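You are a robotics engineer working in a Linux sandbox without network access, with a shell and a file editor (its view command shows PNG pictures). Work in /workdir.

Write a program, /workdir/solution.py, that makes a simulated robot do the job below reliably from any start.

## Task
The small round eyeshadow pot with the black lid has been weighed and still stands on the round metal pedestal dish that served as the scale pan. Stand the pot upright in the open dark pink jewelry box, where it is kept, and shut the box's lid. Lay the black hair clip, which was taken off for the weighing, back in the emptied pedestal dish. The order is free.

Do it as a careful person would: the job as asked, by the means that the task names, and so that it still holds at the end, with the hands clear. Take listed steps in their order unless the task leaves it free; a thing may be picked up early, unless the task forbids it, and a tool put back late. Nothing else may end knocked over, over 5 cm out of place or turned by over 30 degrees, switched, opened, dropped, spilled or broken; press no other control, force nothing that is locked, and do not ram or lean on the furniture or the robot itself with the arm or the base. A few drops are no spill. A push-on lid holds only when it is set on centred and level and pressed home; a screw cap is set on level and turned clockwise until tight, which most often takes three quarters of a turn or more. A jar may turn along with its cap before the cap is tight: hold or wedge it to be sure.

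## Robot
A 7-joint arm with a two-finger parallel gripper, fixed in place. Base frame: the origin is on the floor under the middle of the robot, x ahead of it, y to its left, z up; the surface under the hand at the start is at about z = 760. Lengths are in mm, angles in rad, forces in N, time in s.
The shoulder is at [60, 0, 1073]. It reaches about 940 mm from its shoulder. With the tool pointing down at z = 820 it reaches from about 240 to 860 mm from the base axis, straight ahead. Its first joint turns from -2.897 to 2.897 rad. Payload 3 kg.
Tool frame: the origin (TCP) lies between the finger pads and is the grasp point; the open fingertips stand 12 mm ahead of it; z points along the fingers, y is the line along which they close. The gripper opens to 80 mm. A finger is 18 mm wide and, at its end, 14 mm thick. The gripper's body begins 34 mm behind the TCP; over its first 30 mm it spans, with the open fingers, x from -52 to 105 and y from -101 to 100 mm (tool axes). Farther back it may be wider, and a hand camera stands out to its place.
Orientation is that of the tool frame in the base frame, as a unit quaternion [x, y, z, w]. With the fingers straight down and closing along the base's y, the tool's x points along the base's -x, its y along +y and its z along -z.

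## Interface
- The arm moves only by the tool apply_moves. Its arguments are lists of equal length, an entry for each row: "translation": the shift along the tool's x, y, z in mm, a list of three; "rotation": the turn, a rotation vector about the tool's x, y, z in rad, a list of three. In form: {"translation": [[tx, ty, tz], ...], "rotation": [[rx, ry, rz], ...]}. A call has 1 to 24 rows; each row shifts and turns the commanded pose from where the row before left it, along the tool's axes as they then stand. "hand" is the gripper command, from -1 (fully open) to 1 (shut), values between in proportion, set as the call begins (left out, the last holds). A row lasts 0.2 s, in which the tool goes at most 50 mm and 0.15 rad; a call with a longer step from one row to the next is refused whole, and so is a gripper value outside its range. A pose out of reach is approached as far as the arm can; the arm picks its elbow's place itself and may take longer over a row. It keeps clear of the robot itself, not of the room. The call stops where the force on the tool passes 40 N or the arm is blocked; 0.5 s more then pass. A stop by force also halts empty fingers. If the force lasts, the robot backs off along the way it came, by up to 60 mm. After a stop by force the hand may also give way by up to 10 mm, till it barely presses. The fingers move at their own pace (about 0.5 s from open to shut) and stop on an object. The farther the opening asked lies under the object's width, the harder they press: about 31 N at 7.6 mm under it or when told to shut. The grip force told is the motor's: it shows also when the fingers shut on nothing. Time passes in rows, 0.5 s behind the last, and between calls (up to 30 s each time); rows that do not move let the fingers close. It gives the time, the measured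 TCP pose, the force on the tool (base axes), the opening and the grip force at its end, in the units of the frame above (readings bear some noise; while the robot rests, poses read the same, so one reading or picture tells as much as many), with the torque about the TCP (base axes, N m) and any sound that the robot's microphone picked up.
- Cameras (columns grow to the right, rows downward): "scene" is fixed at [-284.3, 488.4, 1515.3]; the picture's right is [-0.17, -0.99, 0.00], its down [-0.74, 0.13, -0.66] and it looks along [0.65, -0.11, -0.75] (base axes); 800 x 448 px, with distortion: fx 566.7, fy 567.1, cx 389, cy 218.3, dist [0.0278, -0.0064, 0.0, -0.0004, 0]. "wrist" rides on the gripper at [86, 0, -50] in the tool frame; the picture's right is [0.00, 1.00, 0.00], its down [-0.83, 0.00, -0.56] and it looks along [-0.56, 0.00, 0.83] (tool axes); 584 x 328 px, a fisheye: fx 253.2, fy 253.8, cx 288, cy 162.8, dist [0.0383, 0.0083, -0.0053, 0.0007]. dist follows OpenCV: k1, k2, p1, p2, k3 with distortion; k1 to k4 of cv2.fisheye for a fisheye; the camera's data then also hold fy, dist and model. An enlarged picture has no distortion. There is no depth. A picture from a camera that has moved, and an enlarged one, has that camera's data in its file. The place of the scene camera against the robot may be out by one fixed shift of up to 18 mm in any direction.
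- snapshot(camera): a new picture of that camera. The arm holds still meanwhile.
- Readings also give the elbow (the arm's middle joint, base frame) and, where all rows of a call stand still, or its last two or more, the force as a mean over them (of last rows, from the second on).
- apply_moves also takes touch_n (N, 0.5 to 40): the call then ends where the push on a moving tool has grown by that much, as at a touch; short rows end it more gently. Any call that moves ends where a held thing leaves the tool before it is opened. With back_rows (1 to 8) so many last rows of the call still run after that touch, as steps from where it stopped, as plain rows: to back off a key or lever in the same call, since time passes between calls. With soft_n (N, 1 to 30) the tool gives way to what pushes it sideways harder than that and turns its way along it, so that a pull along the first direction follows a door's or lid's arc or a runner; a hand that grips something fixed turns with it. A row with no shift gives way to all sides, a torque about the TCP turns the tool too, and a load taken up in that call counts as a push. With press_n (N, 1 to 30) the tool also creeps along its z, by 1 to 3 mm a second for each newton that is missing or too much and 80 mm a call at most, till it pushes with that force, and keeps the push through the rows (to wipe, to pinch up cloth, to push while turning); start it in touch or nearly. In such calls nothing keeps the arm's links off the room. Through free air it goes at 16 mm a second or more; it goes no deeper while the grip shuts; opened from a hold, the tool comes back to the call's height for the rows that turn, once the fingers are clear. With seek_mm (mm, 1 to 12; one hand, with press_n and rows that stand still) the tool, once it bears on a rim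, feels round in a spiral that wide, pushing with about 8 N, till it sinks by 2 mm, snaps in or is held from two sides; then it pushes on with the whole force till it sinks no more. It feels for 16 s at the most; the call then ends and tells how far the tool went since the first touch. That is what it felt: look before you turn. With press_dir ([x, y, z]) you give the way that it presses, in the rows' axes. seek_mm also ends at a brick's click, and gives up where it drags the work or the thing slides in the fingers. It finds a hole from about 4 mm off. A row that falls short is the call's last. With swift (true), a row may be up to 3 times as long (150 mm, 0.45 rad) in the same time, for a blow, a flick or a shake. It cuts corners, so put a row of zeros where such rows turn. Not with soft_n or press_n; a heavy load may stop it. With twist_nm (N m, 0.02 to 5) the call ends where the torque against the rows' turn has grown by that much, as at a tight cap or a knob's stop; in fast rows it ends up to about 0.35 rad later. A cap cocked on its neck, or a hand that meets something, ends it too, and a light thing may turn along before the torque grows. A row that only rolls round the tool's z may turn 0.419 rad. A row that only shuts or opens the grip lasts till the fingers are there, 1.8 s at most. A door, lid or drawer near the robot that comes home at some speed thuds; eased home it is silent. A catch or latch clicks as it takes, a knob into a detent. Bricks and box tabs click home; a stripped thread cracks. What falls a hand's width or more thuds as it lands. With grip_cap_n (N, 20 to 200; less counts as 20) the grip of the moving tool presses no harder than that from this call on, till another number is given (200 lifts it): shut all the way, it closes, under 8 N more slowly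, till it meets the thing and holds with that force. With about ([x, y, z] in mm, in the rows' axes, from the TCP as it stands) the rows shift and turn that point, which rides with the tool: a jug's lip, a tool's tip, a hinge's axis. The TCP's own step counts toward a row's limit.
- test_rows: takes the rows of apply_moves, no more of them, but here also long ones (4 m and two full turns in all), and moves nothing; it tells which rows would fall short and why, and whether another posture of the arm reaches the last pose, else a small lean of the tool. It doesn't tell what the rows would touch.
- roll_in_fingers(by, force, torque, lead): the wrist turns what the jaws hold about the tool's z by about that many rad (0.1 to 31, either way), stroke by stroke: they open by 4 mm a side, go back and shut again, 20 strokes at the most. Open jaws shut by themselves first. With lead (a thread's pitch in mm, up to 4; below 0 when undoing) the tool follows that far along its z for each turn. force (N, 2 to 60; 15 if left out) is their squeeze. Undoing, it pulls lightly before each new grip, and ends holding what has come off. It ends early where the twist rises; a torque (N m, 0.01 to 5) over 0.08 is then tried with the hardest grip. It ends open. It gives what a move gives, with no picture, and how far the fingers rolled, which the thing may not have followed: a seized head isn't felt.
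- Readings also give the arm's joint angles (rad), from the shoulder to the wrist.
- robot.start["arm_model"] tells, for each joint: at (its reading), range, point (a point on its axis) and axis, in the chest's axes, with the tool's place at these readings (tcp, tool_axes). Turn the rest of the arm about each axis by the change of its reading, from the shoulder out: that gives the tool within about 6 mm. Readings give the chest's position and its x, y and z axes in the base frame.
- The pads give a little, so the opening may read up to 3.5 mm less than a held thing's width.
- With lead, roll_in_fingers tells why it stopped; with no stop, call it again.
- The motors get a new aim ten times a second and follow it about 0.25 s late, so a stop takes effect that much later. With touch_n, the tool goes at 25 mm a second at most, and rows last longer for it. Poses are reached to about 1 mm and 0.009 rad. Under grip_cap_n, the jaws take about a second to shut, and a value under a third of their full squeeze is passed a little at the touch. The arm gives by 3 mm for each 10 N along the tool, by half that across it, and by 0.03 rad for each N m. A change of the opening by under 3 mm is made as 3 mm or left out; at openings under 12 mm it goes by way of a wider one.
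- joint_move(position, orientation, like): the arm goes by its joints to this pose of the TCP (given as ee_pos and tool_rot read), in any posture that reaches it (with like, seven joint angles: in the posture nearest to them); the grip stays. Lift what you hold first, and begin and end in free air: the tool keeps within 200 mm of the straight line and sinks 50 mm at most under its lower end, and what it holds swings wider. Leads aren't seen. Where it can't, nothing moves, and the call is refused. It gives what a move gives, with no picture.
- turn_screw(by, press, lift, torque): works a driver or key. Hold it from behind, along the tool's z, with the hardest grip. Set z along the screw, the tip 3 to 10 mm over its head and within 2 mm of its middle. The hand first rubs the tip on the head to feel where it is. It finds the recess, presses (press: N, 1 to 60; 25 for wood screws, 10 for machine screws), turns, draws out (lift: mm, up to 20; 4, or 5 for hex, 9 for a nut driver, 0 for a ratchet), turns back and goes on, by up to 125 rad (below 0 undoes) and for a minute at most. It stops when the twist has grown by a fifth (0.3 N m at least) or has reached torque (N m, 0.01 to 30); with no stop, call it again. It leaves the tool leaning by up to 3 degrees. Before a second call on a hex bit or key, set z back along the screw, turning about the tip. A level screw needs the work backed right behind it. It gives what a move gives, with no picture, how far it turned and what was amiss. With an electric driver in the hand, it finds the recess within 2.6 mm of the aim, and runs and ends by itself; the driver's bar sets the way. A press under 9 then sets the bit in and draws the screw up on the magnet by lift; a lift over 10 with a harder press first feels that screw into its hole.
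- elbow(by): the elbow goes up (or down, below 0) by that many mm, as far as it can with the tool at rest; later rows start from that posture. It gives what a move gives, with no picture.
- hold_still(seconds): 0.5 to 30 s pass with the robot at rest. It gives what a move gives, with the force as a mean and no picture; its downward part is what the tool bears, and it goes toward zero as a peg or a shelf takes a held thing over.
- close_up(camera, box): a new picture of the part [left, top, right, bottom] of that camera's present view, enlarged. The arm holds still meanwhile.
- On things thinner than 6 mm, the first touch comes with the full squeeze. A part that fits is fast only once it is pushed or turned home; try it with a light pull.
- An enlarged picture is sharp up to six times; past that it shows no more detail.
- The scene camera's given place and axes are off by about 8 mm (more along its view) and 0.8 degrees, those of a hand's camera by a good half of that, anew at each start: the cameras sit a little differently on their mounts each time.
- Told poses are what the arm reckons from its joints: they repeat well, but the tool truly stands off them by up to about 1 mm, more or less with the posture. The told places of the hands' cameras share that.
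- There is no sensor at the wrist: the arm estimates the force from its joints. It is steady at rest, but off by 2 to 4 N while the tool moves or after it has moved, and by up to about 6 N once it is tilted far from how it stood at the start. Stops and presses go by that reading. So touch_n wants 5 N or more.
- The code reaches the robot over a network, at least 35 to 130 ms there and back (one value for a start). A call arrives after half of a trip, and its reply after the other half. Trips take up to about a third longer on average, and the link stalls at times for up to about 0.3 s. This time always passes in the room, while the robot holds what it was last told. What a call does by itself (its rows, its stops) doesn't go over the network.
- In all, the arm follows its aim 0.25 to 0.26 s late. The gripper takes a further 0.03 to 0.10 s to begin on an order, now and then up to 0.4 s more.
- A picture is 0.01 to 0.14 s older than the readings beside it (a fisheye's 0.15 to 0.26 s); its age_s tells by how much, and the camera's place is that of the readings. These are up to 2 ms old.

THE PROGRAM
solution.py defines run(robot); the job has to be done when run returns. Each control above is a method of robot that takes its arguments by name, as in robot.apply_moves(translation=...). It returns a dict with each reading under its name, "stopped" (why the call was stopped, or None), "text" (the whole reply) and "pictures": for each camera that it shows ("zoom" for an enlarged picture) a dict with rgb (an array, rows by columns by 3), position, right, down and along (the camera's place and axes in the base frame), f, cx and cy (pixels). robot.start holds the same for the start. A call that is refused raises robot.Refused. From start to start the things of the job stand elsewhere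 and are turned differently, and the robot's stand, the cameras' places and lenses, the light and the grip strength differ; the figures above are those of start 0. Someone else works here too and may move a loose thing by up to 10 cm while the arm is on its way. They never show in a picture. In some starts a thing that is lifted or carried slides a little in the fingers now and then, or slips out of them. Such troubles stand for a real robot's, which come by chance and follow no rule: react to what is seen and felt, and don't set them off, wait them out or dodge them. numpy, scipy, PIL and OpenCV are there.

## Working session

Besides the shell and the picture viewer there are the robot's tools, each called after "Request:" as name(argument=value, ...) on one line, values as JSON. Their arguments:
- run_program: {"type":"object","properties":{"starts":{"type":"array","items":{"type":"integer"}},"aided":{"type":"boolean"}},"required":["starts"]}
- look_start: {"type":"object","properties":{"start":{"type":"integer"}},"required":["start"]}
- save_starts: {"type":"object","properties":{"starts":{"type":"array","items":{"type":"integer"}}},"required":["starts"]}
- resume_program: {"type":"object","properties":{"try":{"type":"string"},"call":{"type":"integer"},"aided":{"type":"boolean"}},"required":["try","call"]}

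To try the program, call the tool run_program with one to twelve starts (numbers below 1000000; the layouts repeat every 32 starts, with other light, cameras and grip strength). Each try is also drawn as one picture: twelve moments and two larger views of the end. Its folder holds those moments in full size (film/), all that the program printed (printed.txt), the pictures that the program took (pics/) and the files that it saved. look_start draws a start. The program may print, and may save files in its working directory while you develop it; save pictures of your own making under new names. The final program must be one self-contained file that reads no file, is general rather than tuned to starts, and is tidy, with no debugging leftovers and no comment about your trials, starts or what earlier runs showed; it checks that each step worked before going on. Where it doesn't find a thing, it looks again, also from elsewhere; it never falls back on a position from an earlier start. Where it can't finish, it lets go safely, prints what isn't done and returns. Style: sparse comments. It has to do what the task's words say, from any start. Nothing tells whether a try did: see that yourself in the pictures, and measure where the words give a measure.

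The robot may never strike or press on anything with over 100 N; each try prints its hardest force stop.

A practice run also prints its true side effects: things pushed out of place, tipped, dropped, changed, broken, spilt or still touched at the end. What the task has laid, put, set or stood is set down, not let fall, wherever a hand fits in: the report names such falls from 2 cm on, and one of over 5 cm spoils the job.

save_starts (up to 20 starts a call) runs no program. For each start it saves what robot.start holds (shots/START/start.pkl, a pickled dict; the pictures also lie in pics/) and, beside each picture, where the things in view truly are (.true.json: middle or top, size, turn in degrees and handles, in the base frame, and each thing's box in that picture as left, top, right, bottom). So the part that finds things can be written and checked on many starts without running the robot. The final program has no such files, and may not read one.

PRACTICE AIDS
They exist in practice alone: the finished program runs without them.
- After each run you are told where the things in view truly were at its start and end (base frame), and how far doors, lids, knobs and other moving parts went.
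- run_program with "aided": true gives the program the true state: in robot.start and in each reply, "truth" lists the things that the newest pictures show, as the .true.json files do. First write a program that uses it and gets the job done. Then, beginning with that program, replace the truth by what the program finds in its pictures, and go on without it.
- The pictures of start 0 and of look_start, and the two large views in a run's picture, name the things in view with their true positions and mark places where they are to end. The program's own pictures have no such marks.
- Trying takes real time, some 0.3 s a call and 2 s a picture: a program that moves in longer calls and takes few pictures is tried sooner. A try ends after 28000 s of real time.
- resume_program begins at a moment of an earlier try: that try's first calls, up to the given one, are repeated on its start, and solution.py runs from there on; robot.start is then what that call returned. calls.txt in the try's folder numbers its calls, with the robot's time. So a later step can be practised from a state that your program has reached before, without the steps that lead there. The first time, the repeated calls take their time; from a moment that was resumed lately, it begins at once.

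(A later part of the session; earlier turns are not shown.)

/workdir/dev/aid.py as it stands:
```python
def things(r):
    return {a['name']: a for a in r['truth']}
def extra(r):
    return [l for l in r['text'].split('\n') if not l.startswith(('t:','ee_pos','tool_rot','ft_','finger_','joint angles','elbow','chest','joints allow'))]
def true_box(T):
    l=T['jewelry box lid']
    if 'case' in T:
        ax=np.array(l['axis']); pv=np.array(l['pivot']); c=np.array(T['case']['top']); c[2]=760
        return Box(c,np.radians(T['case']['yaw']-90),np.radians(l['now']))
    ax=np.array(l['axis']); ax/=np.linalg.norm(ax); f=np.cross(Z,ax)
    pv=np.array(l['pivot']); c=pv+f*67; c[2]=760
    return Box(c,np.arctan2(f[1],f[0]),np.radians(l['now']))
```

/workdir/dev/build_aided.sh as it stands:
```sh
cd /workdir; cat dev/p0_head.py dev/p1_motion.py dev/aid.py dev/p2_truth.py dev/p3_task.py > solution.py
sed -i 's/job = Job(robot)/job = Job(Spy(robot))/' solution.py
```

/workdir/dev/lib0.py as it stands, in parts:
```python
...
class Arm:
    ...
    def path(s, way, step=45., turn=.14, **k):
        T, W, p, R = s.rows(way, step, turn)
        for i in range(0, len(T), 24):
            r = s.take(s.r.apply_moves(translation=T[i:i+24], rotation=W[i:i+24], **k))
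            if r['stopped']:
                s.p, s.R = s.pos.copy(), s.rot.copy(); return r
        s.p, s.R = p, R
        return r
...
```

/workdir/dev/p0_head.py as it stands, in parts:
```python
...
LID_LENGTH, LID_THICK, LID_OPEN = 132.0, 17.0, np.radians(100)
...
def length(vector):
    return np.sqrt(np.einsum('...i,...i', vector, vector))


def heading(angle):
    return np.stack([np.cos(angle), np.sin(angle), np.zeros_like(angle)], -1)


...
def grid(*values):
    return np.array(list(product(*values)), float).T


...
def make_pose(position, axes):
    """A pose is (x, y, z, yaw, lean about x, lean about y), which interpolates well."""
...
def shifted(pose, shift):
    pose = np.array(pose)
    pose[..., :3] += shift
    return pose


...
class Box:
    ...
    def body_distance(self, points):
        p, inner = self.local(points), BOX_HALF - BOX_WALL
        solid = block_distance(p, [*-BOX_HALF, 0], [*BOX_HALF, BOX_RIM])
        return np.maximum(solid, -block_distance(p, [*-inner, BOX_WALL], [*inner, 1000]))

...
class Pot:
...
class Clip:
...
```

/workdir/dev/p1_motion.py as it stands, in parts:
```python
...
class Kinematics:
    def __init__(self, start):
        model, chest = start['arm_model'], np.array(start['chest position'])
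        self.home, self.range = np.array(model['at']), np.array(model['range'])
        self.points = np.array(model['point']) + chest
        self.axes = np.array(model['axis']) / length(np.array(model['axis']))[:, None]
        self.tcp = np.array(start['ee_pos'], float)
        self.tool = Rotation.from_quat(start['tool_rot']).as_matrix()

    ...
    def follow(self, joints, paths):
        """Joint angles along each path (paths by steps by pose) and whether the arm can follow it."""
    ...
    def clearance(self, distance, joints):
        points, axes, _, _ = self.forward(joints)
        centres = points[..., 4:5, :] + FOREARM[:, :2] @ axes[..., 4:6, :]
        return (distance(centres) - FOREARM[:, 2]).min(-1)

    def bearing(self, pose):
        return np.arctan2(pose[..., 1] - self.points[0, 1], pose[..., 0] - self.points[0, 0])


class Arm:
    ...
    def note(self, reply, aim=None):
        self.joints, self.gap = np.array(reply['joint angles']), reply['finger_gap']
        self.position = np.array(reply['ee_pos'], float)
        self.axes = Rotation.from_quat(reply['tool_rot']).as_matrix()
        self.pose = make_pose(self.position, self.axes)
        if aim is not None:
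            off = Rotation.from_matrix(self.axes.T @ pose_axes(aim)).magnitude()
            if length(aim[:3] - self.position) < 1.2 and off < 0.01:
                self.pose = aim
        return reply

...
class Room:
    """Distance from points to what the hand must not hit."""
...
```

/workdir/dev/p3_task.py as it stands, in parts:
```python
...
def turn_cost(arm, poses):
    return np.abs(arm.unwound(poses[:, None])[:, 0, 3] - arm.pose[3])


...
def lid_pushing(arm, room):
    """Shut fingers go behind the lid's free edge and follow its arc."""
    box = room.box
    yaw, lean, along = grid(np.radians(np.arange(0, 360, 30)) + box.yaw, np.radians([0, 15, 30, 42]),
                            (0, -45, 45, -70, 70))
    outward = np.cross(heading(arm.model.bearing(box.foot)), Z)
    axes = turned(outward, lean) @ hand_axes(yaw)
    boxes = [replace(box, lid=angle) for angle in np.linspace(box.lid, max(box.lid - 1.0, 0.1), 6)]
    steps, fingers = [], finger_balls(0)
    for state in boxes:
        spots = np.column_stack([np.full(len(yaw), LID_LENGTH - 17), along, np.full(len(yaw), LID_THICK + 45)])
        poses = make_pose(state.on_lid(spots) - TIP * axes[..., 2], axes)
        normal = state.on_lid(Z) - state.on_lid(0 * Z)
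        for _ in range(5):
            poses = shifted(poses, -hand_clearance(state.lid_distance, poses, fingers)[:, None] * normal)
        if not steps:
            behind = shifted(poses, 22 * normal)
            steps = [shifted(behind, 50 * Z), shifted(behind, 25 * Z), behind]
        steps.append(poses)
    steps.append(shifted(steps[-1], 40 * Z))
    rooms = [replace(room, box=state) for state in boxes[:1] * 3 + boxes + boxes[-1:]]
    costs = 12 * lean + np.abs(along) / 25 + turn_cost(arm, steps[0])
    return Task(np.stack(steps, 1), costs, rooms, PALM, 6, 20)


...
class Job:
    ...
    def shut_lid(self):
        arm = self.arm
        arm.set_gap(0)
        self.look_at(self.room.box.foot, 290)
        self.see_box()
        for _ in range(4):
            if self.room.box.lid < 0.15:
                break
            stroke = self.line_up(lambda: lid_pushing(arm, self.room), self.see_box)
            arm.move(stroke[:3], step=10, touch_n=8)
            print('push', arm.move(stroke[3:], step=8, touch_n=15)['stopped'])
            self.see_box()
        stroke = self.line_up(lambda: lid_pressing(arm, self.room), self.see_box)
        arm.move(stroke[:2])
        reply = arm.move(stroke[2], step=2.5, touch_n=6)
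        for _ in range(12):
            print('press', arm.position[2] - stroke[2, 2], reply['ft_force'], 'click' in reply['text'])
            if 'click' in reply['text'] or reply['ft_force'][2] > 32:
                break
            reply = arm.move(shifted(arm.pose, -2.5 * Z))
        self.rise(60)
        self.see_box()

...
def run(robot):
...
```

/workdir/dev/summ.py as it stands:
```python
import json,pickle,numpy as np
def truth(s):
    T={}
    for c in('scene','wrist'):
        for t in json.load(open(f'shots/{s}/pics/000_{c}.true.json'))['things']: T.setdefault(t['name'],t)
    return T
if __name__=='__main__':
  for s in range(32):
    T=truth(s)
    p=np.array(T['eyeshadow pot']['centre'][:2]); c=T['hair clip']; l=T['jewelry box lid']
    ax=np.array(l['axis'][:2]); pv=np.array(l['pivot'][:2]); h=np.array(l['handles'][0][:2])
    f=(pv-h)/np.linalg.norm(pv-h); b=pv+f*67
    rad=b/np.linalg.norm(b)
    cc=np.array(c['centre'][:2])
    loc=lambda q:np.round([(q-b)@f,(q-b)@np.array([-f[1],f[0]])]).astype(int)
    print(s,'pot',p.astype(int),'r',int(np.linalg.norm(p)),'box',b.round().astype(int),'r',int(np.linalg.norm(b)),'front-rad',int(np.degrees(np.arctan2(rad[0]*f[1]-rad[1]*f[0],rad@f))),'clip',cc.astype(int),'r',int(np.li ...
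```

View /workdir/dev/g.png

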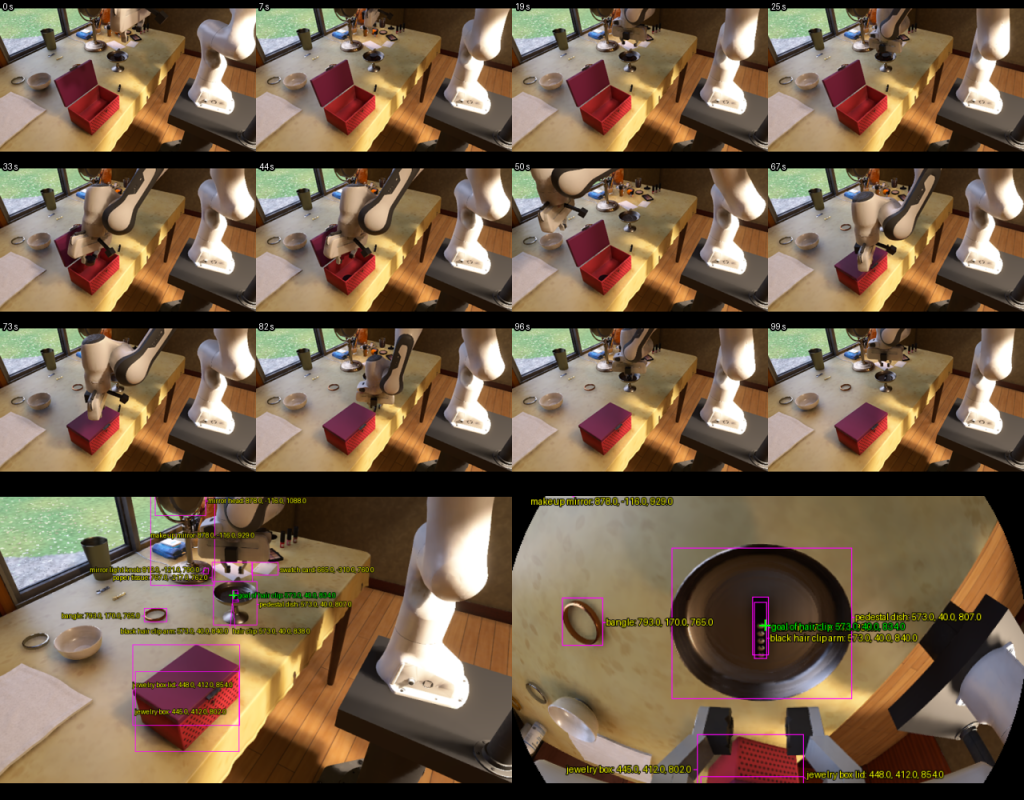

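Request:
run_program(starts=[3,4,12,15,18,20,27,29], aided=true)

```text
start 3: the program ran to its end; ended at 99 s after 67 calls; force stops 0; side effects: none; picture: runs/014_start3/film.png
truly, at the start (base frame, mm): eyeshadow pot middle [496.0, 409.0, 844.0], turned -45.0 degrees; jewelry box lid middle [413.0, 446.0, 910.0], turned to 100.0 degrees (shut 0.0, open 100.0); hair clip middle [129.0, 544.0, 764.0], turned 4.0 degrees; clip stand top [496.0, 409.0, 834.0], turned -45.0 degrees
truly, at the end (base frame, mm): jewelry box lid middle [358.0, 513.0, 854.0], turned to -0.0 degrees (shut 0.0, open 100.0); hair clip middle [496.0, 408.0, 838.0], turned 34.0 degrees; clip stand top [496.0, 409.0, 834.0], turned -45.0 degrees; black hair clip arm middle [496.0, 408.0, 840.0], turned to -0.0 degrees (shut 0.0, open 24.0); pedestal dish middle [496.0, 409.0, 807.0], turned -45.0 degrees; jewelry box middle [357.0, 515.0, 802.0], turned -141.0 degrees; bangle middle [559.0, 657.0, 765.0], turned -45.0 degrees; mirror light knob middle [730.0, 559.0, 790.0], turned to 0.0 degrees (shut 0.0, open 120.0); paper tissue middle [766.0, 460.0, 762.0], its own corners [[679.0, 464.0, 762.0], [723.0, 382.0, 760.0], [856.0, 452.0, 760.0], [808.0, 539.0, 760.0]], 100% lying open; swatch card middle [760.0, 322.0, 760.0], turned -39.0 degrees; makeup mirror middle [774.0, 610.0, 929.0], turned -45.0 degrees; mirror head middle [774.0, 610.0, 1088.0], turned to -0.0 degrees (shut 0.0, open 180.0); palette lid middle [856.0, 269.0, 771.0], turned to -0.0 degrees (shut 0.0, open 135.0); eyeshadow palette middle [856.0, 269.0, 764.0], turned 10.0 degrees; nail polish cap middle [908.0, 391.0, 797.0], turned -57.0 degrees; nail polish bottle middle [908.0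, 391.0, 777.0], turned -57.0 degrees
truly, parts that move: jewelry box lid turns from 0 (shut) to 100 (open) degrees: 100 at the start, -0 to 100 on the way, -0 at the end; mirror head turns from 0 (shut) to 180 (open) degrees: -0 at the start, -0 to -0 on the way, -0 at the end; mirror light knob turns from 0 (shut) to 120 (open) degrees: 0 at the start, 0 to 0 on the way, 0 at the end; black hair clip arm turns from 0 (shut) to 24 (open) degrees: -0 at the start, -0 to -0 on the way, -0 at the end; gold hair clip arm turns from 0 (shut) to 24 (open) degrees: -0 at the start, -0 to -0 on the way, -0 at the end; palette lid turns from 0 (shut) to 135 (open) degrees: -0 at the start, -0 to -0 on the way, -0 at the end
pitch costs [  6.4 200.  200.  200.  200.  200.  200. ]
short 0.5
gap 44.1
set [ 19.7 -38.1  37.2] [-51.   11.2 -14.1] [ 1.321  0.393 -0.264  2.107 -0.068  0.37   2.035]
short -0.6262088667396029 44.1
   before release [('eyeshadow pot', [380.0, 555.0, 781.0], 17, [764.0, 798.0]), ('eyeshadow pot lid', [378.0, 553.0, 790.0], 17, [777.0, 803.0]), ('hair clip', [129.0, 544.0, 764.0], 0, [760.0, 767.0])]
   after release [('eyeshadow pot', [383.0, 556.0, 775.0], 0, [765.0, 786.0]), ('eyeshadow pot lid', [383.0, 556.0, 785.0], 0, [779.0, 790.0]), ('hair clip', [129.0, 544.0, 764.0], 0, [760.0, 767.0])]
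push None
  call 45 heard: click
press 0.2999999999999545 [-1.6, 0.0, 1.4] True
clip 0.0 [ 0. -0.]
short -0.2999999999999545
gap 10.4
short 1.099999999999909 10.4
   before release [('eyeshadow pot', [383.0, 556.0, 775.0], 0, [765.0, 786.0]), ('eyeshadow pot lid', [383.0, 556.0, 785.0], 0, [779.0, 790.0]), ('hair clip', [496.0, 408.0, 839.0], 0, [835.0, 842.0])]

start 4: the program ran to its end; ended at 135 s after 103 calls; force stops 0; side effects: none; picture: runs/014_start4/film.png
truly, at the start (base frame, mm): eyeshadow pot middle [445.0, 431.0, 844.0], turned -45.0 degrees; case top [196.0, 700.0, 765.0], turned -139.0 degrees; jewelry box lid middle [254.0, 635.0, 910.0], turned to 100.0 degrees (shut 0.0, open 100.0); hair clip middle [413.0, 280.0, 764.0], turned -41.0 degrees; clip stand top [445.0, 431.0, 834.0], turned -45.0 degrees; eyeshadow pot lid middle [445.0, 431.0, 854.0], turned -45.0 degrees; pedestal dish middle [445.0, 431.0, 807.0], turned -45.0 degrees; black hair clip arm middle [413.0, 280.0, 766.0], turned to -0.0 degrees (shut 0.0, open 24.0)
truly, at the end (base frame, mm): jewelry box lid middle [196.0, 700.0, 854.0], turned to -0.0 degrees (shut 0.0, open 100.0); hair clip middle [446.0, 434.0, 838.0], turned -12.0 degrees; clip stand top [445.0, 431.0, 834.0], turned -45.0 degrees; black hair clip arm middle [445.0, 434.0, 840.0], turned to -0.0 degrees (shut 0.0, open 24.0); pedestal dish middle [445.0, 431.0, 807.0], turned -45.0 degrees; bangle middle [508.0, 678.0, 765.0], turned -45.0 degrees; mirror light knob middle [730.0, 489.0, 790.0], turned to 0.0 degrees (shut 0.0, open 120.0); paper tissue middle [766.0, 390.0, 762.0], its own corners [[679.0, 394.0, 762.0], [723.0, 311.0, 760.0], [856.0, 381.0, 760.0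], [807.0, 468.0, 760.0]], 100% lying open; makeup mirror middle [773.0, 539.0, 929.0], turned -45.0 degrees; mirror head middle [773.0, 539.0, 1088.0], turned to -0.0 degrees (shut 0.0, open 180.0); jewelry box middle [194.0, 702.0, 802.0], turned -139.0 degrees
truly, parts that move: jewelry box lid turns from 0 (shut) to 100 (open) degrees: 100 at the start, -0 to 100 on the way, -0 at the end; black hair clip arm turns from 0 (shut) to 24 (open) degrees: -0 at the start, -0 to -0 on the way, -0 at the end; mirror head turns from 0 (shut) to 180 (open) degrees: -0 at the start, -0 to -0 on the way, -0 at the end; mirror light knob turns from 0 (shut) to 120 (open) degrees: 0 at the start, 0 to 0 on the way, 0 at the end; gold hair clip arm turns from 0 (shut) to 24 (open) degrees: -0 at the start, -0 to -0 on the way, -0 at the end; palette lid turns from 0 (shut) to 135 (open) degrees: -0 at the start, -0 to -0 on the way, -0 at the end
pitch costs [  6.4 200.  200.  200.  200.  200.  200. ]
short -0.20000000000004547
gap 43.8
  call 22 stopped in row 4: the held thing left the tool; the commanded pose is now the measured one
TROUBLE the pot is not in the hand
   trouble [('eyeshadow pot', [443.0, 430.0, 844.0], 0, [834.0, 855.0]), ('eyeshadow pot lid', [443.0, 430.0, 854.0], 0, [848.0, 859.0]), ('hair clip', [413.0, 280.0, 764.0], 0, [760.0, 767.0])]
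pitch costs [  6.4 200.  200.  200.  200.  200.  200. ]
short -0.10000000000002274
gap 44.0
set [ 0.5 38.1 36.4] [-49.  -11.9  13.5] [ 1.56   0.771 -0.276  1.337  0.384  1.342  2.044]
short -1.130334222430406 44.0
   before release [('eyeshadow pot', [163.0, 672.0, 781.0], 18, [763.0, 799.0]), ('eyeshadow pot lid', [166.0, 674.0, 790.0], 18, [777.0, 803.0]), ('hair clip', [413.0, 280.0, 764.0], 0, [760.0, 767.0])]
   after release [('eyeshadow pot', [161.0, 670.0, 775.0], 0, [765.0, 786.0]), ('eyeshadow pot lid', [161.0, 670.0, 785.0], 0, [779.0, 790.0]), ('hair clip', [413.0, 280.0, 764.0], 0, [760.0, 767.0])]
push None
  call 60 stopped in row 11: the force on the tool changed by as much as was asked; the commanded pose now lies on the r
press 4.600000000000023 [0.4, -0.8, 3.0] False
press 3.7999999999999545 [-1.0, -0.2, 5.8] False
press 3.2999999999999545 [-1.1, -1.7, 8.0] False
  call 63 heard: click
press 0.2999999999999545 [-1.9, -1.3, 7.0] True
clip 0.0 [16. 18.]
  ** call 74 t=101.8 hair clip [413.0, 280.0, 764.0] -41.0 -> [463.0, 247.0, 764.0] -41.0 tilt 0 hand [417.5, 276.5, 781.2]
short -0.02317527939339925
gap 0.0
TROUBLE the clip is not in the hand
   trouble [('eyeshadow pot', [161.0, 670.0, 775.0], 0, [765.0, 786.0]), ('eyeshadow pot lid', [161.0, 670.0, 785.0], 0, [779.0, 790.0]), ('hair clip', [463.0, 247.0, 764.0], 0, [760.0, 767.0])]
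clip 0.0 [ 0. -0.]
short -0.39999999999997726
gap 10.0
short -0.10000000000002274 10.0
   before release [('eyeshadow pot', [161.0, 670.0, 775.0], 0, [765.0, 786.0]), ('eyeshadow pot lid', [161.0, 670.0, 785.0], 0, [779.0, 790.0]), ('hair clip', [445.0, 431.0, 838.0], 1, [834.0, 841.0])]

start 12: the program ran to its end; ended at 96 s after 71 calls; force stops 0; side effects: none; picture: runs/014_start12/film.png
truly, at the start (base frame, mm): eyeshadow pot middle [380.0, 384.0, 844.0], turned -45.0 degrees; case top [251.0, 601.0, 765.0], turned -26.0 degrees; jewelry box lid middle [289.0, 679.0, 910.0], turned to 100.0 degrees (shut 0.0, open 100.0); hair clip middle [149.0, 511.0, 764.0], turned 68.0 degrees; clip stand top [380.0, 384.0, 834.0], turned -45.0 degrees; eyeshadow pot lid middle [380.0, 384.0, 854.0], turned -45.0 degrees; pedestal dish middle [380.0, 384.0, 807.0], turned -45.0 degrees
truly, at the end (base frame, mm): jewelry box lid middle [251.0, 601.0, 854.0], turned to -0.0 degrees (shut 0.0, open 100.0); hair clip middle [380.0, 385.0, 838.0], turned 67.0 degrees; clip stand top [380.0, 384.0, 834.0], turned -45.0 degrees; black hair clip arm middle [379.0, 385.0, 840.0], turned to -0.0 degrees (shut 0.0, open 24.0); pedestal dish middle [380.0, 384.0, 807.0], turned -45.0 degrees; jewelry box middle [250.0, 598.0, 802.0], turned -26.0 degrees; bangle middle [443.0, 632.0, 765.0], turned -45.0 degrees; mirror light knob middle [660.0, 489.0, 790.0], turned to 0.0 degrees (shut 0.0, open 120.0); paper tissue middle [696.0, 389.0, 762.0], its own corners [[608.0, 394.0, 762.0], [652.0, 311.0, 760.0], [785.0, 381.0, 760.0], [737.0, 468.0, 760.0]], 100% lying open; swatch card middle [689.0, 251.0, 760.0], turned -39.0 degrees; makeup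 mirror middle [703.0, 539.0, 929.0], turned -45.0 degrees; mirror head middle [703.0, 539.0, 1088.0], turned to -0.0 degrees (shut 0.0, open 180.0)
truly, parts that move: jewelry box lid turns from 0 (shut) to 100 (open) degrees: 100 at the start, -0 to 100 on the way, -0 at the end; mirror head turns from 0 (shut) to 180 (open) degrees: -0 at the start, -0 to -0 on the way, -0 at the end; black hair clip arm turns from 0 (shut) to 24 (open) degrees: -0 at the start, -0 to -0 on the way, -0 at the end; mirror light knob turns from 0 (shut) to 120 (open) degrees: 0 at the start, 0 to 0 on the way, 0 at the end; gold hair clip arm turns from 0 (shut) to 24 (open) degrees: -0 at the start, -0 to -0 on the way, -0 at the end; silver hair clip arm turns from 0 (shut) to 24 (open) degrees: -0 at the start, -0 to -0 on the way, -0 at the end
pitch costs [  6.4 200.  200.  200.  200.  200.  200. ]
short 0.2999999999999545
gap 43.8
set [-0.1 37.9 36.8] [ 64.   -7.9 -16.2] [ 1.285  0.459 -0.017  1.871 -0.391  0.897  0.405]
short 0.46548092182490564 43.8
   before release [('eyeshadow pot', [290.0, 583.0, 782.0], 18, [765.0, 799.0]), ('eyeshadow pot lid', [287.0, 584.0, 791.0], 18, [779.0, 804.0]), ('hair clip', [149.0, 511.0, 764.0], 0, [760.0, 767.0])]
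   after release [('eyeshadow pot', [292.0, 582.0, 775.0], 0, [765.0, 786.0]), ('eyeshadow pot lid', [292.0, 582.0, 785.0], 0, [779.0, 790.0]), ('hair clip', [149.0, 511.0, 764.0], 0, [760.0, 767.0])]
push None
  call 44 stopped in row 11: the force on the tool changed by as much as was asked; the commanded pose now lies on the r
press 4.600000000000023 [1.1, -1.7, 1.6] False
press 3.7000000000000455 [1.1, -2.6, 4.8] False
press 3.2000000000000455 [0.5, -4.3, 8.8] False
  call 47 heard: click
press 0.10000000000002274 [-1.1, -5.1, 9.3] True
clip 0.0 [11. -4.]
short 0.09102357383460458
gap 9.7
short 0.0 9.7
   before release [('eyeshadow pot', [292.0, 582.0, 775.0], 0, [765.0, 786.0]), ('eyeshadow pot lid', [292.0, 582.0, 785.0], 0, [779.0, 790.0]), ('hair clip', [380.0, 385.0, 838.0], 0, [834.0, 841.0])]

start 15: the program ran to its end; ended at 108 s after 72 calls; force stops 0; side effects: none; picture: runs/014_start15/film.png
truly, at the start (base frame, mm): eyeshadow pot middle [443.0, 391.0, 844.0], turned -45.0 degrees; case top [207.0, 715.0, 765.0], turned 169.0 degrees; jewelry box lid middle [191.0, 630.0, 910.0], turned to 100.0 degrees (shut 0.0, open 100.0); hair clip middle [161.0, 571.0, 764.0], turned -26.0 degrees; clip stand top [443.0, 391.0, 834.0], turned -45.0 degrees; eyeshadow pot lid middle [443.0, 391.0, 854.0], turned -45.0 degrees; pedestal dish middle [443.0, 391.0, 807.0], turned -45.0 degrees; black hair clip arm middle [161.0, 571.0, 766.0], turned to -0.0 degrees (shut 0.0, open 24.0); mirror head middle [738.0, 574.0, 1088.0], turned to -0.0 degrees (shut 0.0, open 180.0)
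truly, at the end (base frame, mm): jewelry box lid middle [207.0, 715.0, 854.0], turned to -0.0 degrees (shut 0.0, open 100.0); hair clip middle [445.0, 387.0, 838.0], turned -66.0 degrees; clip stand top [443.0, 391.0, 834.0], turned -45.0 degrees; black hair clip arm middle [445.0, 387.0, 840.0], turned to -0.0 degrees (shut 0.0, open 24.0); pedestal dish middle [443.0, 391.0, 807.0], turned -45.0 degrees; bangle middle [507.0, 639.0, 765.0], turned -45.0 degrees; mirror light knob middle [695.0, 524.0, 790.0], turned to 0.0 degrees (shut 0.0, open 120.0); paper tissue middle [731.0, 425.0, 762.0], its own corners [[644.0, 429.0, 762.0], [688.0, 346.0, 760.0], [820.0, 416.0, 760.0], [772.0, 503.0, 760.0]], 100% lying open; swatch card middle [725.0, 287.0, 760.0], turned -39.0 degrees; makeup mirror middle [738.0, 574.0, 929.0], turned -45.0 degrees; mirror head middle [738.0, 574.0, 1088.0], turned to -0.0 degrees (shut 0.0, open 180.0); jewelry box middle [208.0, 718.0, 802.0], turned 169.0 degrees; palette lid middle [820.0, 233.0, 771.0], turned to -0.0 degrees (shut 0.0, open 135.0); eyeshadow palette middle [820.0, 233.0, 764.0], turned 10.0 degrees; nail polish cap middle [872.0, 356.0, 797.0], turned -57.0 degrees
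truly, parts that move: jewelry box lid turns from 0 (shut) to 100 (open) degrees: 100 at the start, -0 to 100 on the way, -0 at the end; black hair clip arm turns from 0 (shut) to 24 (open) degrees: -0 at the start, -0 to -0 on the way, -0 at the end; mirror head turns from 0 (shut) to 180 (open) degrees: -0 at the start, -0 to -0 on the way, -0 at the end; mirror light knob turns from 0 (shut) to 120 (open) degrees: 0 at the start, 0 to 0 on the way, 0 at the end; palette lid turns from 0 (shut) to 135 (open) degrees: -0 at the start, -0 to -0 on the way, -0 at the end; gold hair clip arm turns from 0 (shut) to 24 (open) degrees: -0 at the start, -0 to -0 on the way, -0 at the end
pitch costs [ 67.1  17.8  64.8  18.  200.   26.6 200. ]
short 0.20000000000004547
gap 43.8
set [ 1.4 37.8 43.2] [-98.9  -9.6  19.9] [ 1.047  1.011  0.538  1.007 -0.134  1.431 -3.114]
short -0.17324448286376537 43.8
   before release [('eyeshadow pot', [166.0, 723.0, 788.0], 19, [769.0, 807.0]), ('eyeshadow pot lid', [169.0, 723.0, 797.0], 19, [782.0, 812.0]), ('hair clip', [161.0, 571.0, 764.0], 0, [760.0, 767.0])]
   after release [('eyeshadow pot', [162.0, 722.0, 775.0], 0, [765.0, 786.0]), ('eyeshadow pot lid', [162.0, 722.0, 785.0], 0, [779.0, 790.0]), ('hair clip', [161.0, 571.0, 764.0], 0, [760.0, 767.0])]
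push None
  call 44 stopped in row 11: the force on the tool changed by as much as was asked; the commanded pose now lies on the r
press 4.7000000000000455 [-0.3, 0.1, 1.3] False
press 4.2000000000000455 [-0.2, -1.4, 4.2] False
press 3.7000000000000455 [-0.4, -3.1, 7.6] False
press 3.2000000000000455 [-0.6, -3.9, 11.7] False
  call 48 heard: click
press 0.8999999999999773 [0.8, -0.5, 10.3] True
clip 140.0 [11.  5.]
short -0.4089764261653954
gap 9.9
short -0.10000000000002274 9.9
   before release [('eyeshadow pot', [162.0, 722.0, 775.0], 0, [765.0, 786.0]), ('eyeshadow pot lid', [162.0, 722.0, 785.0], 0, [779.0, 790.0]), ('hair clip', [445.0, 388.0, 838.0], 0, [834.0, 841.0])]

start 18: the program ran to its end; ended at 102 s after 71 calls; force stops 0; side effects: none; picture: runs/014_start18/film.png
truly, at the start (base frame, mm): eyeshadow pot middle [418.0, 416.0, 844.0], turned -45.0 degrees; case top [230.0, 708.0, 765.0], turned -131.0 degrees; jewelry box lid middle [295.0, 651.0, 910.0], turned to 100.0 degrees (shut 0.0, open 100.0); hair clip middle [71.0, 597.0, 764.0], turned 51.0 degrees; clip stand top [418.0, 416.0, 834.0], turned -45.0 degrees; eyeshadow pot lid middle [418.0, 416.0, 854.0], turned -45.0 degrees; pedestal dish middle [418.0, 416.0, 807.0], turned -45.0 degrees; mirror head middle [738.0, 574.0, 1088.0], turned to -0.0 degrees (shut 0.0, open 180.0)
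truly, at the end (base frame, mm): jewelry box lid middle [230.0, 708.0, 854.0], turned to -0.0 degrees (shut 0.0, open 100.0); hair clip middle [418.0, 417.0, 838.0], turned 51.0 degrees; clip stand top [418.0, 416.0, 834.0], turned -45.0 degrees; black hair clip arm middle [418.0, 416.0, 840.0], turned to -0.0 degrees (shut 0.0, open 24.0); pedestal dish middle [418.0, 416.0, 807.0], turned -45.0 degrees; bangle middle [482.0, 664.0, 765.0], turned -45.0 degrees; mirror light knob middle [695.0, 524.0, 790.0], turned to 0.0 degrees (shut 0.0, open 120.0); paper tissue middle [731.0, 425.0, 762.0], its own corners [[644.0, 429.0, 762.0], [688.0, 346.0, 760.0], [820.0, 416.0, 760.0], [772.0, 503.0, 760.0]], 100% lying open; swatch card middle [725.0, 287.0, 760.0], turned -39.0 degrees; jewelry box middle [228.0, 710.0, 802.0], turned -131.0 degrees; makeup mirror middle [738.0, 574.0, 929.0], turned -45.0 degrees; mirror head middle [738.0, 574.0, 1088.0], turned to -0.0 degrees (shut 0.0, open 180.0)
truly, parts that move: jewelry box lid turns from 0 (shut) to 100 (open) degrees: 100 at the start, -0 to 100 on the way, -0 at the end; mirror head turns from 0 (shut) to 180 (open) degrees: -0 at the start, -0 to -0 on the way, -0 at the end; mirror light knob turns from 0 (shut) to 120 (open) degrees: 0 at the start, 0 to 0 on the way, 0 at the end; black hair clip arm turns from 0 (shut) to 24 (open) degrees: -0 at the start, -0 to -0 on the way, -0 at the end; gold hair clip arm turns from 0 (shut) to 24 (open) degrees: -0 at the start, -0 to -0 on the way, -0 at the end; palette lid turns from 0 (shut) to 135 (open) degrees: -0 at the start, -0 to -0 on the way, -0 at the end
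pitch costs [  6.4 200.  200.  200.  200.  200.  200. ]
short 0.10000000000002274
gap 43.9
set [ 20.5 -38.1  36.9] [-41.   13.7 -11.7] [ 1.696  0.796 -0.431  1.475  0.23   0.654  1.974]
short -0.08712764962001529 43.9
   before release [('eyeshadow pot', [244.0, 754.0, 782.0], 18, [765.0, 799.0]), ('eyeshadow pot lid', [242.0, 752.0, 791.0], 18, [778.0, 804.0]), ('hair clip', [71.0, 597.0, 764.0], 0, [760.0, 767.0])]
   after release [('eyeshadow pot', [246.0, 756.0, 775.0], 0, [765.0, 786.0]), ('eyeshadow pot lid', [246.0, 756.0, 785.0], 0, [779.0, 790.0]), ('hair clip', [71.0, 597.0, 764.0], 0, [760.0, 767.0])]
push None
  call 45 stopped in row 11: the force on the tool changed by as much as was asked; the commanded pose now lies on the r
press 4.899999999999977 [1.3, -0.7, 2.4] False
press 4.2000000000000455 [1.5, -1.0, 5.1] False
press 3.5 [0.7, -2.5, 8.2] False
  call 48 heard: click
press 0.8999999999999773 [0.6, 1.5, 8.1] True
clip 0.0 [ 0. -0.]
short -0.20000000000004547
gap 10.1
short 0.6000000000000227 10.1
   before release [('eyeshadow pot', [246.0, 756.0, 775.0], 0, [765.0, 786.0]), ('eyeshadow pot lid', [246.0, 756.0, 785.0], 0, [779.0, 790.0]), ('hair clip', [418.0, 417.0, 838.0], 1, [834.0, 842.0])]

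start 20: the program ran to its end; ended at 131 s after 86 calls; force stops 0; side effects: none; picture: runs/014_start20/film.png
truly, at the start (base frame, mm): eyeshadow pot middle [590.0, 48.0, 844.0], turned -90.0 degrees; case top [585.0, 562.0, 765.0], turned 69.0 degrees; jewelry box lid middle [504.0, 594.0, 910.0], turned to 100.0 degrees (shut 0.0, open 100.0); hair clip middle [515.0, 311.0, 764.0], turned -22.0 degrees; clip stand top [590.0, 48.0, 834.0], turned -90.0 degrees; eyeshadow pot lid middle [590.0, 48.0, 854.0], turned -90.0 degrees; pedestal dish middle [590.0, 48.0, 807.0], turned -90.0 degrees
truly, at the end (base frame, mm): jewelry box lid middle [585.0, 562.0, 854.0], turned to -0.0 degrees (shut 0.0, open 100.0); hair clip middle [589.0, 48.0, 838.0], turned -22.0 degrees; clip stand top [590.0, 48.0, 834.0], turned -90.0 degrees; black hair clip arm middle [589.0, 48.0, 840.0], turned to -0.0 degrees (shut 0.0, open 24.0); pedestal dish middle [590.0, 48.0, 807.0], turned -90.0 degrees; bangle middle [810.0, 178.0, 765.0], turned -90.0 degrees; mirror light knob middle [862.0, -71.0, 790.0], turned to 0.0 degrees (shut 0.0, open 120.0); paper tissue middle [817.0, -167.0, 762.0], its own corners [[759.0, -102.0, 762.0], [731.0, -191.0, 760.0], [874.0, -236.0, 760.0], [902.0, -140.0, 760.0]], 100% lying open; swatch card middle [715.0, -260.0, 760.0], turned -84.0 degrees; makeup mirror middle [928.0, -66.0, 929.0], turned -90.0 degrees
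truly, parts that move: jewelry box lid turns from 0 (shut) to 100 (open) degrees: 100 at the start, -0 to 100 on the way, -0 at the end; mirror head turns from 0 (shut) to 180 (open) degrees: -0 at the start, -0 to -0 on the way, -0 at the end; black hair clip arm turns from 0 (shut) to 24 (open) degrees: -0 at the start, -0 to -0 on the way, -0 at the end; mirror light knob turns from 0 (shut) to 120 (open) degrees: 0 at the start, 0 to 0 on the way, 0 at the end; palette lid turns from 0 (shut) to 135 (open) degrees: -0 at the start, -0 to -0 on the way, -0 at the end
pitch costs [25.4 20.8 57.1 25.6 71.7 26.  75.3]
short -1.3999999999999773
gap 44.2
  call 23 stopped in row 1: the held thing left the tool; the commanded pose is now the measured one
TROUBLE the arm stopped on its way (stopped in row 1: the held thing left the tool; the commanded pose is now the measured one)
   trouble [('eyeshadow pot', [593.0, 48.0, 844.0], 0, [834.0, 855.0]), ('eyeshadow pot lid', [593.0, 48.0, 854.0], 0, [848.0, 859.0]), ('hair clip', [515.0, 311.0, 764.0], 0, [760.0, 767.0])]
pitch costs [25.4 20.8 53.8 24.5 71.7 24.8 75.3]
short -0.39999999999997726
gap 44.2
set [ 19.2 -39.   45. ] [158.1 -10.4  11.7] [ 0.62   1.121  0.382  0.698 -0.312  1.635 -1.899]
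short 0.15159020550834157 44.2
   before release [('eyeshadow pot', [588.0, 514.0, 791.0], 14, [775.0, 807.0]), ('eyeshadow pot lid', [589.0, 516.0, 800.0], 14, [789.0, 812.0]), ('hair clip', [515.0, 311.0, 764.0], 0, [760.0, 767.0])]
   after release [('eyeshadow pot', [587.0, 511.0, 775.0], 0, [765.0, 786.0]), ('eyeshadow pot lid', [587.0, 511.0, 785.0], 0, [779.0, 790.0]), ('hair clip', [515.0, 311.0, 764.0], 0, [760.0, 767.0])]
push None
  call 60 stopped in row 10: the force on the tool changed by as much as was asked; the commanded pose now lies on the r
press 4.7999999999999545 [-0.7, -1.0, 3.0] False
press 4.0 [-1.5, -1.7, 5.1] False
press 3.3999999999999773 [-2.9, -3.0, 8.3] False
  call 63 heard: click
press 0.20000000000004547 [-1.6, -3.0, 7.7] True
clip 0.0 [ 0. -0.]
short 0.10000000000002274
gap 10.2
short 0.2999999999999545 10.2
   before release [('eyeshadow pot', [587.0, 511.0, 775.0], 0, [765.0, 786.0]), ('eyeshadow pot lid', [587.0, 511.0, 785.0], 0, [779.0, 790.0]), ('hair clip', [589.0, 48.0, 838.0], 0, [834.0, 842.0])]

start 27: the program ran to its end; ended at 86 s after 85 calls; force stops 0; side effects: none; picture: runs/014_start27/film.png
truly, at the start (base frame, mm): eyeshadow pot middle [392.0, 449.0, 844.0], turned -45.0 degrees; case top [34.0, 759.0, 765.0], turned 8.0 degrees; jewelry box lid middle [21.0, 845.0, 910.0], turned to 100.0 degrees (shut 0.0, open 100.0); hair clip middle [375.0, 317.0, 764.0], turned -101.0 degrees; clip stand top [392.0, 449.0, 834.0], turned -45.0 degrees
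truly, at the end (base frame, mm): eyeshadow pot middle [-11.0, 752.0, 775.0], turned -107.0 degrees; case top [34.0, 759.0, 765.0], turned 8.0 degrees; jewelry box lid middle [21.0, 845.0, 910.0], turned to 100.0 degrees (shut 0.0, open 100.0); hair clip middle [375.0, 317.0, 764.0], turned -101.0 degrees; clip stand top [392.0, 449.0, 834.0], turned -45.0 degrees; jewelry box middle [34.0, 756.0, 802.0], turned 8.0 degrees; eyeshadow pot lid middle [-11.0, 752.0, 785.0], turned -107.0 degrees
truly, parts that move: jewelry box lid turns from 0 (shut) to 100 (open) degrees: 100 at the start, 100 to 100 on the way, 100 at the end; black hair clip arm turns from 0 (shut) to 24 (open) degrees: -0 at the start, -0 to -0 on the way, -0 at the end; mirror head turns from 0 (shut) to 180 (open) degrees: -0 at the start, -0 to -0 on the way, -0 at the end; mirror light knob turns from 0 (shut) to 120 (open) degrees: 0 at the start, 0 to 0 on the way, 0 at the end
.0, 752.0, 785.0], 0, [779.0, 790.0]), ('hair clip', [375.0, 317.0, 764.0], 0, [760.0, 767.0])]
TROUBLE there is no clear way for the hand
   trouble [('eyeshadow pot', [-11.0, 752.0, 775.0], 0, [765.0, 786.0]), ('eyeshadow pot lid', [-11.0, 752.0, 785.0], 0, [779.0, 790.0]), ('hair clip', [375.0, 317.0, 764.0], 0, [760.0, 767.0])]
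TROUBLE there is no clear way for the hand
  call 58 out of reach, approached as far as the arm can: row 2 (row 2: the arm is stretched; short by 8.0 mm and 0.0 ra
  call 59 out of reach, approached as far as the arm can: row 2 (row 2: the arm is stretched; short by 12.0 mm and 0.0 r
  call 60 out of reach, approached as far as the arm can: row 2 (row 2: the arm is stretched; short by 11.0 mm and 0.0 r
  call 61 out of reach, approached as far as the arm can: row 2 (row 2: the arm is stretched; short by 12.0 mm and 0.0 r
   trouble [('eyeshadow pot', [-11.0, 752.0, 775.0], 0, [765.0, 786.0]), ('eyeshadow pot lid', [-11.0, 752.0, 785.0], 0, [779.0, 790.0]), ('hair clip', [375.0, 317.0, 764.0], 0, [760.0, 767.0])]
TROUBLE there is no clear way for the hand
  call 68 out of reach, approached as far as the arm can: row 2 (row 2: the arm is stretched; short by 14.0 mm and 0.0 r
  call 69 out of reach, approached as far as the arm can: row 2 (row 2: the arm is stretched; short by 14.0 mm and 0.0 r
  call 70 out of reach, approached as far as the arm can: row 2 (row 2: the arm is stretched; short by 13.0 mm and 0.0 r
  call 71 out of reach, approached as far as the arm can: row 2 (row 2: the arm is stretched; short by 12.0 mm and 0.0 r
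   trouble [('eyeshadow pot', [-11.0, 752.0, 775.0], 0, [765.0, 786.0]), ('eyeshadow pot lid', [-11.0, 752.0, 785.0], 0, [779.0, 790.0]), ('hair clip', [375.0, 317.0, 764.0], 0, [760.0, 767.0])]
TROUBLE there is no clear way for the hand
  call 78 out of reach, approached as far as the arm can: row 2 (row 2: the arm is stretched; short by 15.0 mm and 0.0 r
  call 79 out of reach, approached as far as the arm can: row 2 (row 2: the arm is stretched; short by 12.0 mm and 0.0 r
  call 80 out of reach, approached as far as the arm can: row 2 (row 2: the arm is stretched; short by 13.0 mm and 0.0 r
  call 81 out of reach, approached as far as the arm can: row 2 (row 2: the arm is stretched; short by 14.0 mm and 0.0 r
   trouble [('eyeshadow pot', [-11.0, 752.0, 775.0], 0, [765.0, 786.0]), ('eyeshadow pot lid', [-11.0, 752.0, 785.0], 0, [779.0, 790.0]), ('hair clip', [375.0, 317.0, 764.0], 0, [760.0, 767.0])]

start 29: the program ran to its end; ended at 112 s after 70 calls; force stops 0; side effects: none; picture: runs/014_start29/film.png
truly, at the start (base frame, mm): eyeshadow pot middle [492.0, 413.0, 844.0], turned -45.0 degrees; case top [99.0, 790.0, 765.0], turned 117.0 degrees; jewelry box lid middle [22.0, 751.0, 910.0], turned to 100.0 degrees (shut 0.0, open 100.0); hair clip middle [323.0, 349.0, 764.0], turned 149.0 degrees; clip stand top [492.0, 413.0, 834.0], turned -45.0 degrees
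truly, at the end (base frame, mm): jewelry box lid middle [100.0, 790.0, 854.0], turned to -0.0 degrees (shut 0.0, open 100.0); hair clip middle [492.0, 412.0, 838.0], turned 149.0 degrees; clip stand top [492.0, 413.0, 834.0], turned -45.0 degrees; black hair clip arm middle [492.0, 412.0, 840.0], turned to -0.0 degrees (shut 0.0, open 24.0); pedestal dish middle [492.0, 413.0, 807.0], turned -45.0 degrees; bangle middle [556.0, 661.0, 765.0], turned -45.0 degrees; mirror light knob middle [730.0, 560.0, 790.0], turned to 0.0 degrees (shut 0.0, open 120.0); paper tissue middle [766.0, 460.0, 762.0], its own corners [[679.0, 465.0, 762.0], [723.0, 382.0, 760.0], [856.0, 452.0, 760.0], [807.0, 539.0, 760.0]], 100% lying open; swatch card middle [760.0, 322.0, 760.0], turned -39.0 degrees; makeup mirror middle [773.0, 610.0, 929.0], turned -45.0 degrees; mirror head middle [773.0, 610.0, 1088.0], turned to -0.0 degrees (shut 0.0, open 180.0)
truly, parts that move: jewelry box lid turns from 0 (shut) to 100 (open) degrees: 100 at the start, -0 to 100 on the way, -0 at the end; black hair clip arm turns from 0 (shut) to 24 (open) degrees: -0 at the start, -0 to -0 on the way, -0 at the end; mirror head turns from 0 (shut) to 180 (open) degrees: -0 at the start, -0 to -0 on the way, -0 at the end; mirror light knob turns from 0 (shut) to 120 (open) degrees: 0 at the start, 0 to 0 on the way, 0 at the end; palette lid turns from 0 (shut) to 135 (open) degrees: -0 at the start, -0 to -0 on the way, -0 at the end
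pitch costs [ 57.2  56.3  76.   38.4  81.9  82.5 200. ]
short -0.20000000000004547
gap 43.9
set [-0.  37.5 48.2] [-150.7    9.1   20.9] [ 1.154  1.215  0.745  0.78  -0.335  1.155 -2.105]
short 1.1137960281861297 43.9
   before release [('eyeshadow pot', [80.0, 827.0, 795.0], 18, [775.0, 814.0]), ('eyeshadow pot lid', [82.0, 825.0, 804.0], 18, [789.0, 819.0]), ('hair clip', [323.0, 349.0, 764.0], 0, [760.0, 767.0])]
  ** call 28 t=52.6 eyeshadow pot [80.0, 827.0, 795.0] 81.0 -> [79.0, 835.0, 775.0] 71.0 tilt 0 hand [82.5, 822.8, 808.6]
   after release [('eyeshadow pot', [79.0, 835.0, 775.0], 0, [765.0, 786.0]), ('eyeshadow pot lid', [79.0, 835.0, 785.0], 0, [779.0, 790.0]), ('hair clip', [323.0, 349.0, 764.0], 0, [760.0, 767.0])]
push None
  call 44 stopped in row 11: the force on the tool changed by as much as was asked; the commanded pose now lies on the r
press 4.5 [-0.1, 1.1, 3.1] False
press 3.8999999999999773 [0.0, -0.2, 5.9] False
press 3.2999999999999545 [-0.3, -1.8, 9.4] False
  call 47 heard: click
press 0.6000000000000227 [0.4, -0.2, 9.1] True
clip 0.0 [ 0. -0.]
short -0.20000000000004547
gap 10.1
short 0.6000000000000227 10.1
   before release [('eyeshadow pot', [79.0, 835.0, 775.0], 0, [765.0, 786.0]), ('eyeshadow pot lid', [79.0, 835.0, 785.0], 0, [779.0, 790.0]), ('hair clip', [492.0, 412.0, 838.0], 0, [835.0, 842.0])]
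```

```bash
cd /workdir; python3 - <<'E'
s=open('dev/p3_task.py').read()
old=s[s.index("    yaw, lean, along = grid(np.radians(np.arange(0, 360, 30)) + box.yaw"):s.index("    outward = np.cross(heading(arm.model.bearing(box.foot)), Z)")]
s=s.replace(old,"""    yaw, lean, along = grid(np.radians(np.arange(0, 360, 20)) + box.yaw, np.radians([0, 15, 28, 36, 44]),
                            (0, -45, 45, -75, 75, 0.1))
    out = np.where(along == 0.1, LID_LENGTH + 5, LID_LENGTH - 17 + 7 * lean)
""")
s=s.replace("spots = np.column_stack([np.full(len(yaw), LID_LENGTH - 17), along, np.full(len(yaw), LID_THICK + 45)])","spots = np.column_stack([out, along, np.full(len(yaw), LID_THICK + 45)])")
s=s.replace("behind = shifted(poses, 22 * normal)","behind = shifted(poses, 16 * normal)")
s=s.replace("steps = [shifted(behind, 50 * Z), shifted(behind, 25 * Z), behind]","steps = [shifted(behind, 45 * Z), shifted(behind, 22 * Z), behind]")
s=s.replace("costs = 12 * lean + np.abs(along) / 25 + turn_cost(arm, steps[0])","costs = 12 * lean + np.abs(along) / 25 + 3 * (out > LID_LENGTH) + turn_cost(arm, steps[0])")
open('dev/p3_task.py','w').write(s)
E
cat > dev/sim.py <<'E'
import sys,time,pickle,io,contextlib,os; sys.path.insert(0,'dev')
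os.environ['OMP_NUM_THREADS']='1'
exec(open('dev/p0_head.py').read()+open('dev/p1_motion.py').read()+open('dev/aid.py').read()+open('dev/p3_task.py').read())
from summ import truth
class Fake:
    def __init__(s,n):
        s.start=pickle.load(open(f'shots/{n%32}/start.pkl','rb')); T=truth(n%32); s.k=Kinematics(s.start)
        s.q=np.array(s.start['joint angles']); s.p=np.array(s.start['ee_pos']); s.R=Rotation.from_quat(s.start['tool_rot']).as_matrix(); s.gap=80.
        s.box=true_box(T); s.dish=np.array([*T['eyeshadow pot']['centre'][:2],760.]); c=T['hair clip']; s.clip=Clip(np.array(c['centre'])-.5*Z,np.radians(c['yaw']))
        if n>=32:
            g=np.random.default_rng(n); s.box.yaw=g.uniform(-3.14,3.14); s.clip.yaw=g.uniform(-3.14,3.14)
            for _ in range(1000):
                c=s.clip.centre+np.r_[g.uniform(-90,90,2),0]
                if length((c-s.dish)[:2])>105 and s.box.body_distance(c)>50 and length(c[:2])>400: s.clip.centre=c; break
        s.pot=Pot(s.dish+86.5*Z,Z); s.log=[]; s.t=0; s.minf=99
    def apply_moves(s,translation,rotation,hand=None,**k):
        P=[]; txt=''
        for t,w in zip(translation,rotation):
            assert length(np.array(t))<=50 and length(np.array(w))<=.15,(t,w)
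            s.p=s.p+s.R@t; s.R=s.R@Rotation.from_rotvec(w).as_matrix(); P.append(make_pose(s.p,s.R))
        tr,ok=s.k.follow(s.q,np.array(P)[None]); s.q=tr[0,-1]; s.t+=.2*len(P)+.5
        if not ok[0]: s.log.append('UNABLE%.2f'%tr[0,:,3].min())
        s.minf=min(s.minf,s.k.clearance(Room(s.box,s.dish),tr[0]).min())
        if hand is not None:
            s.gap=40*(1-hand)
            if hand==1 and length(s.p-s.pot.centre)<20: s.gap=44.
            if hand==1 and length(s.p-s.clip.centre)<20: s.gap=10.
            if s.gap==55: s.pot=Pot(s.p*[1,1,0]+777.5*Z,Z); s.log.append('z%.0f'%(s.p[2]-760))
            if s.gap==26: s.clip=Clip(s.dish+77.5*Z,0)
        if k.get('touch_n')==15: s.box=replace(s.box,lid=.04); s.log.append('lean%.0f'%np.degrees(length(P[-1][4:])))
        if s.gap==0 and s.p[2]<880 and s.box.lid<.1: txt='heard: click'; s.box=replace(s.box,lid=0.)
        return {'stopped':None,'text':txt,'joint angles':s.q,'finger_gap':s.gap,'ee_pos':s.p,'tool_rot':Rotation.from_matrix(s.R).as_quat(),'ft_force':[0,0,0]}
class Eyes:
    def __init__(s,r,a): s.r=r
    def note(s,w): pass
    def coarse(s): return s.r.box,s.r.dish
    def box(s,n): return s.r.box
    def dish(s,n): return s.r.dish
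    def pot(s,n): return s.r.pot
    def clip(s,n): return s.r.clip
def one(n):
    r=Fake(n); t=time.time(); o=io.StringIO()
    with contextlib.redirect_stdout(o): run(r)
    L=o.getvalue().split('\n')
    return f"{n} {' '.join(r.log[:6])} fa{r.minf:.0f} {[l for l in L if l.startswith('clip')][:1]} {set(l for l in L if 'TROUBLE' in l) or ''} {time.time()-t:.0f}s"
if __name__=='__main__':
    from multiprocessing import Pool
    with Pool(2) as p:
        for l in p.imap(one,eval(sys.argv[1])): print(l,flush=True)
E
OMP_NUM_THREADS=1 python3 dev/sim.py 'range(32)'
```

```text
0 z37 lean0 lean0 fa22 ['clip -180.0 [ 0. -0.]']  5s
1 z37 lean15 lean15 fa81 ['clip 0.0 [ 0. -0.]']  5s
2 z43 lean0 lean0 fa24 ['clip -180.0 [ -7. -10.]']  11s
3 z37 lean0 lean0 fa25 ['clip 0.0 [ 0. -0.]']  6s
4 z37 lean0 lean0 fa22 ['clip 0.0 [16. 18.]']  6s
5 z37 lean0 lean0 fa73 ['clip -170.0 [  7. -23.]']  5s
6 z45 lean0 lean0 fa17 ['clip -10.0 [  2. -12.]']  12s
7 z37 lean28 lean28 fa93 ['clip 0.0 [-12.  -2.]']  5s
8 z43 lean0 lean0 fa22 ['clip -180.0 [ 0. -0.]']  11s
9 z37 lean0 lean0 fa91 ['clip 0.0 [ 0. -0.]']  5s
10 z45 lean0 lean0 fa21 ['clip -180.0 [ 0. -0.]']  12s
11 z43 lean0 lean0 fa17 ['clip -180.0 [ 0. -0.]']  10s
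12 z37 lean0 lean0 fa99 ['clip 0.0 [11. -4.]']  5s
13 z40 lean0 lean0 fa21 ['clip 0.0 [ 0. -0.]']  9s
14 z37 lean15 lean15 fa99 ['clip -180.0 [12.  0.]']  5s
15 z43 lean0 lean0 fa19 ['clip 140.0 [11.  5.]']  10s
16 z37 lean0 lean0 fa87 ['clip -160.0 [-12.   2.]']  5s
17 z37 lean0 lean0 fa90 ['clip -180.0 [ 0. -0.]']  4s
18 z37 lean0 lean0 fa24 ['clip 0.0 [ 0. -0.]']  5s
19 z43 lean0 lean0 fa17 ['clip 0.0 [ 0. -0.]']  13s
20 z45 lean0 lean0 fa13 ['clip -180.0 [ 0. -0.]']  10s
21 z37 lean0 lean0 fa99 ['clip 0.0 [ -7. -10.]']  4s
22 z37 lean0 lean0 fa85 ['clip -180.0 [12. -2.]']  5s
23 z37 lean15 lean15 fa99 ['clip 0.0 [ 0. -0.]']  5s
24 z37 lean0 lean0 fa99 ['clip 0.0 [ 0. -0.]']  5s
25 z43 lean0 lean0 fa19 ['clip 0.0 [ 0. -0.]']  11s
26 z45 lean0 lean0 fa19 ['clip 0.0 [ 0. -0.]']  11s
27 z37 UNABLE0.39 UNABLE-0.06 UNABLE0.46 UNABLE0.78 UNABLE0.78 fa99 [] {'TROUBLE there is no clear way for the hand'} 11s
28 z37 lean0 lean0 fa84 ['clip 0.0 [ 0. -0.]']  5s
29 z49 lean0 lean0 fa4 ['clip 0.0 [ 0. -0.]']  13s
30 UNABLE0.45 UNABLE0.04 z37 lean0 lean0 fa53 ['clip -180.0 [ 0. -0.]'] {'TROUBLE there is no clear way for the hand'} 6s
31 z37 lean15 lean15 fa73 ['clip 0.0 [ 0. -0.]']  5s
```

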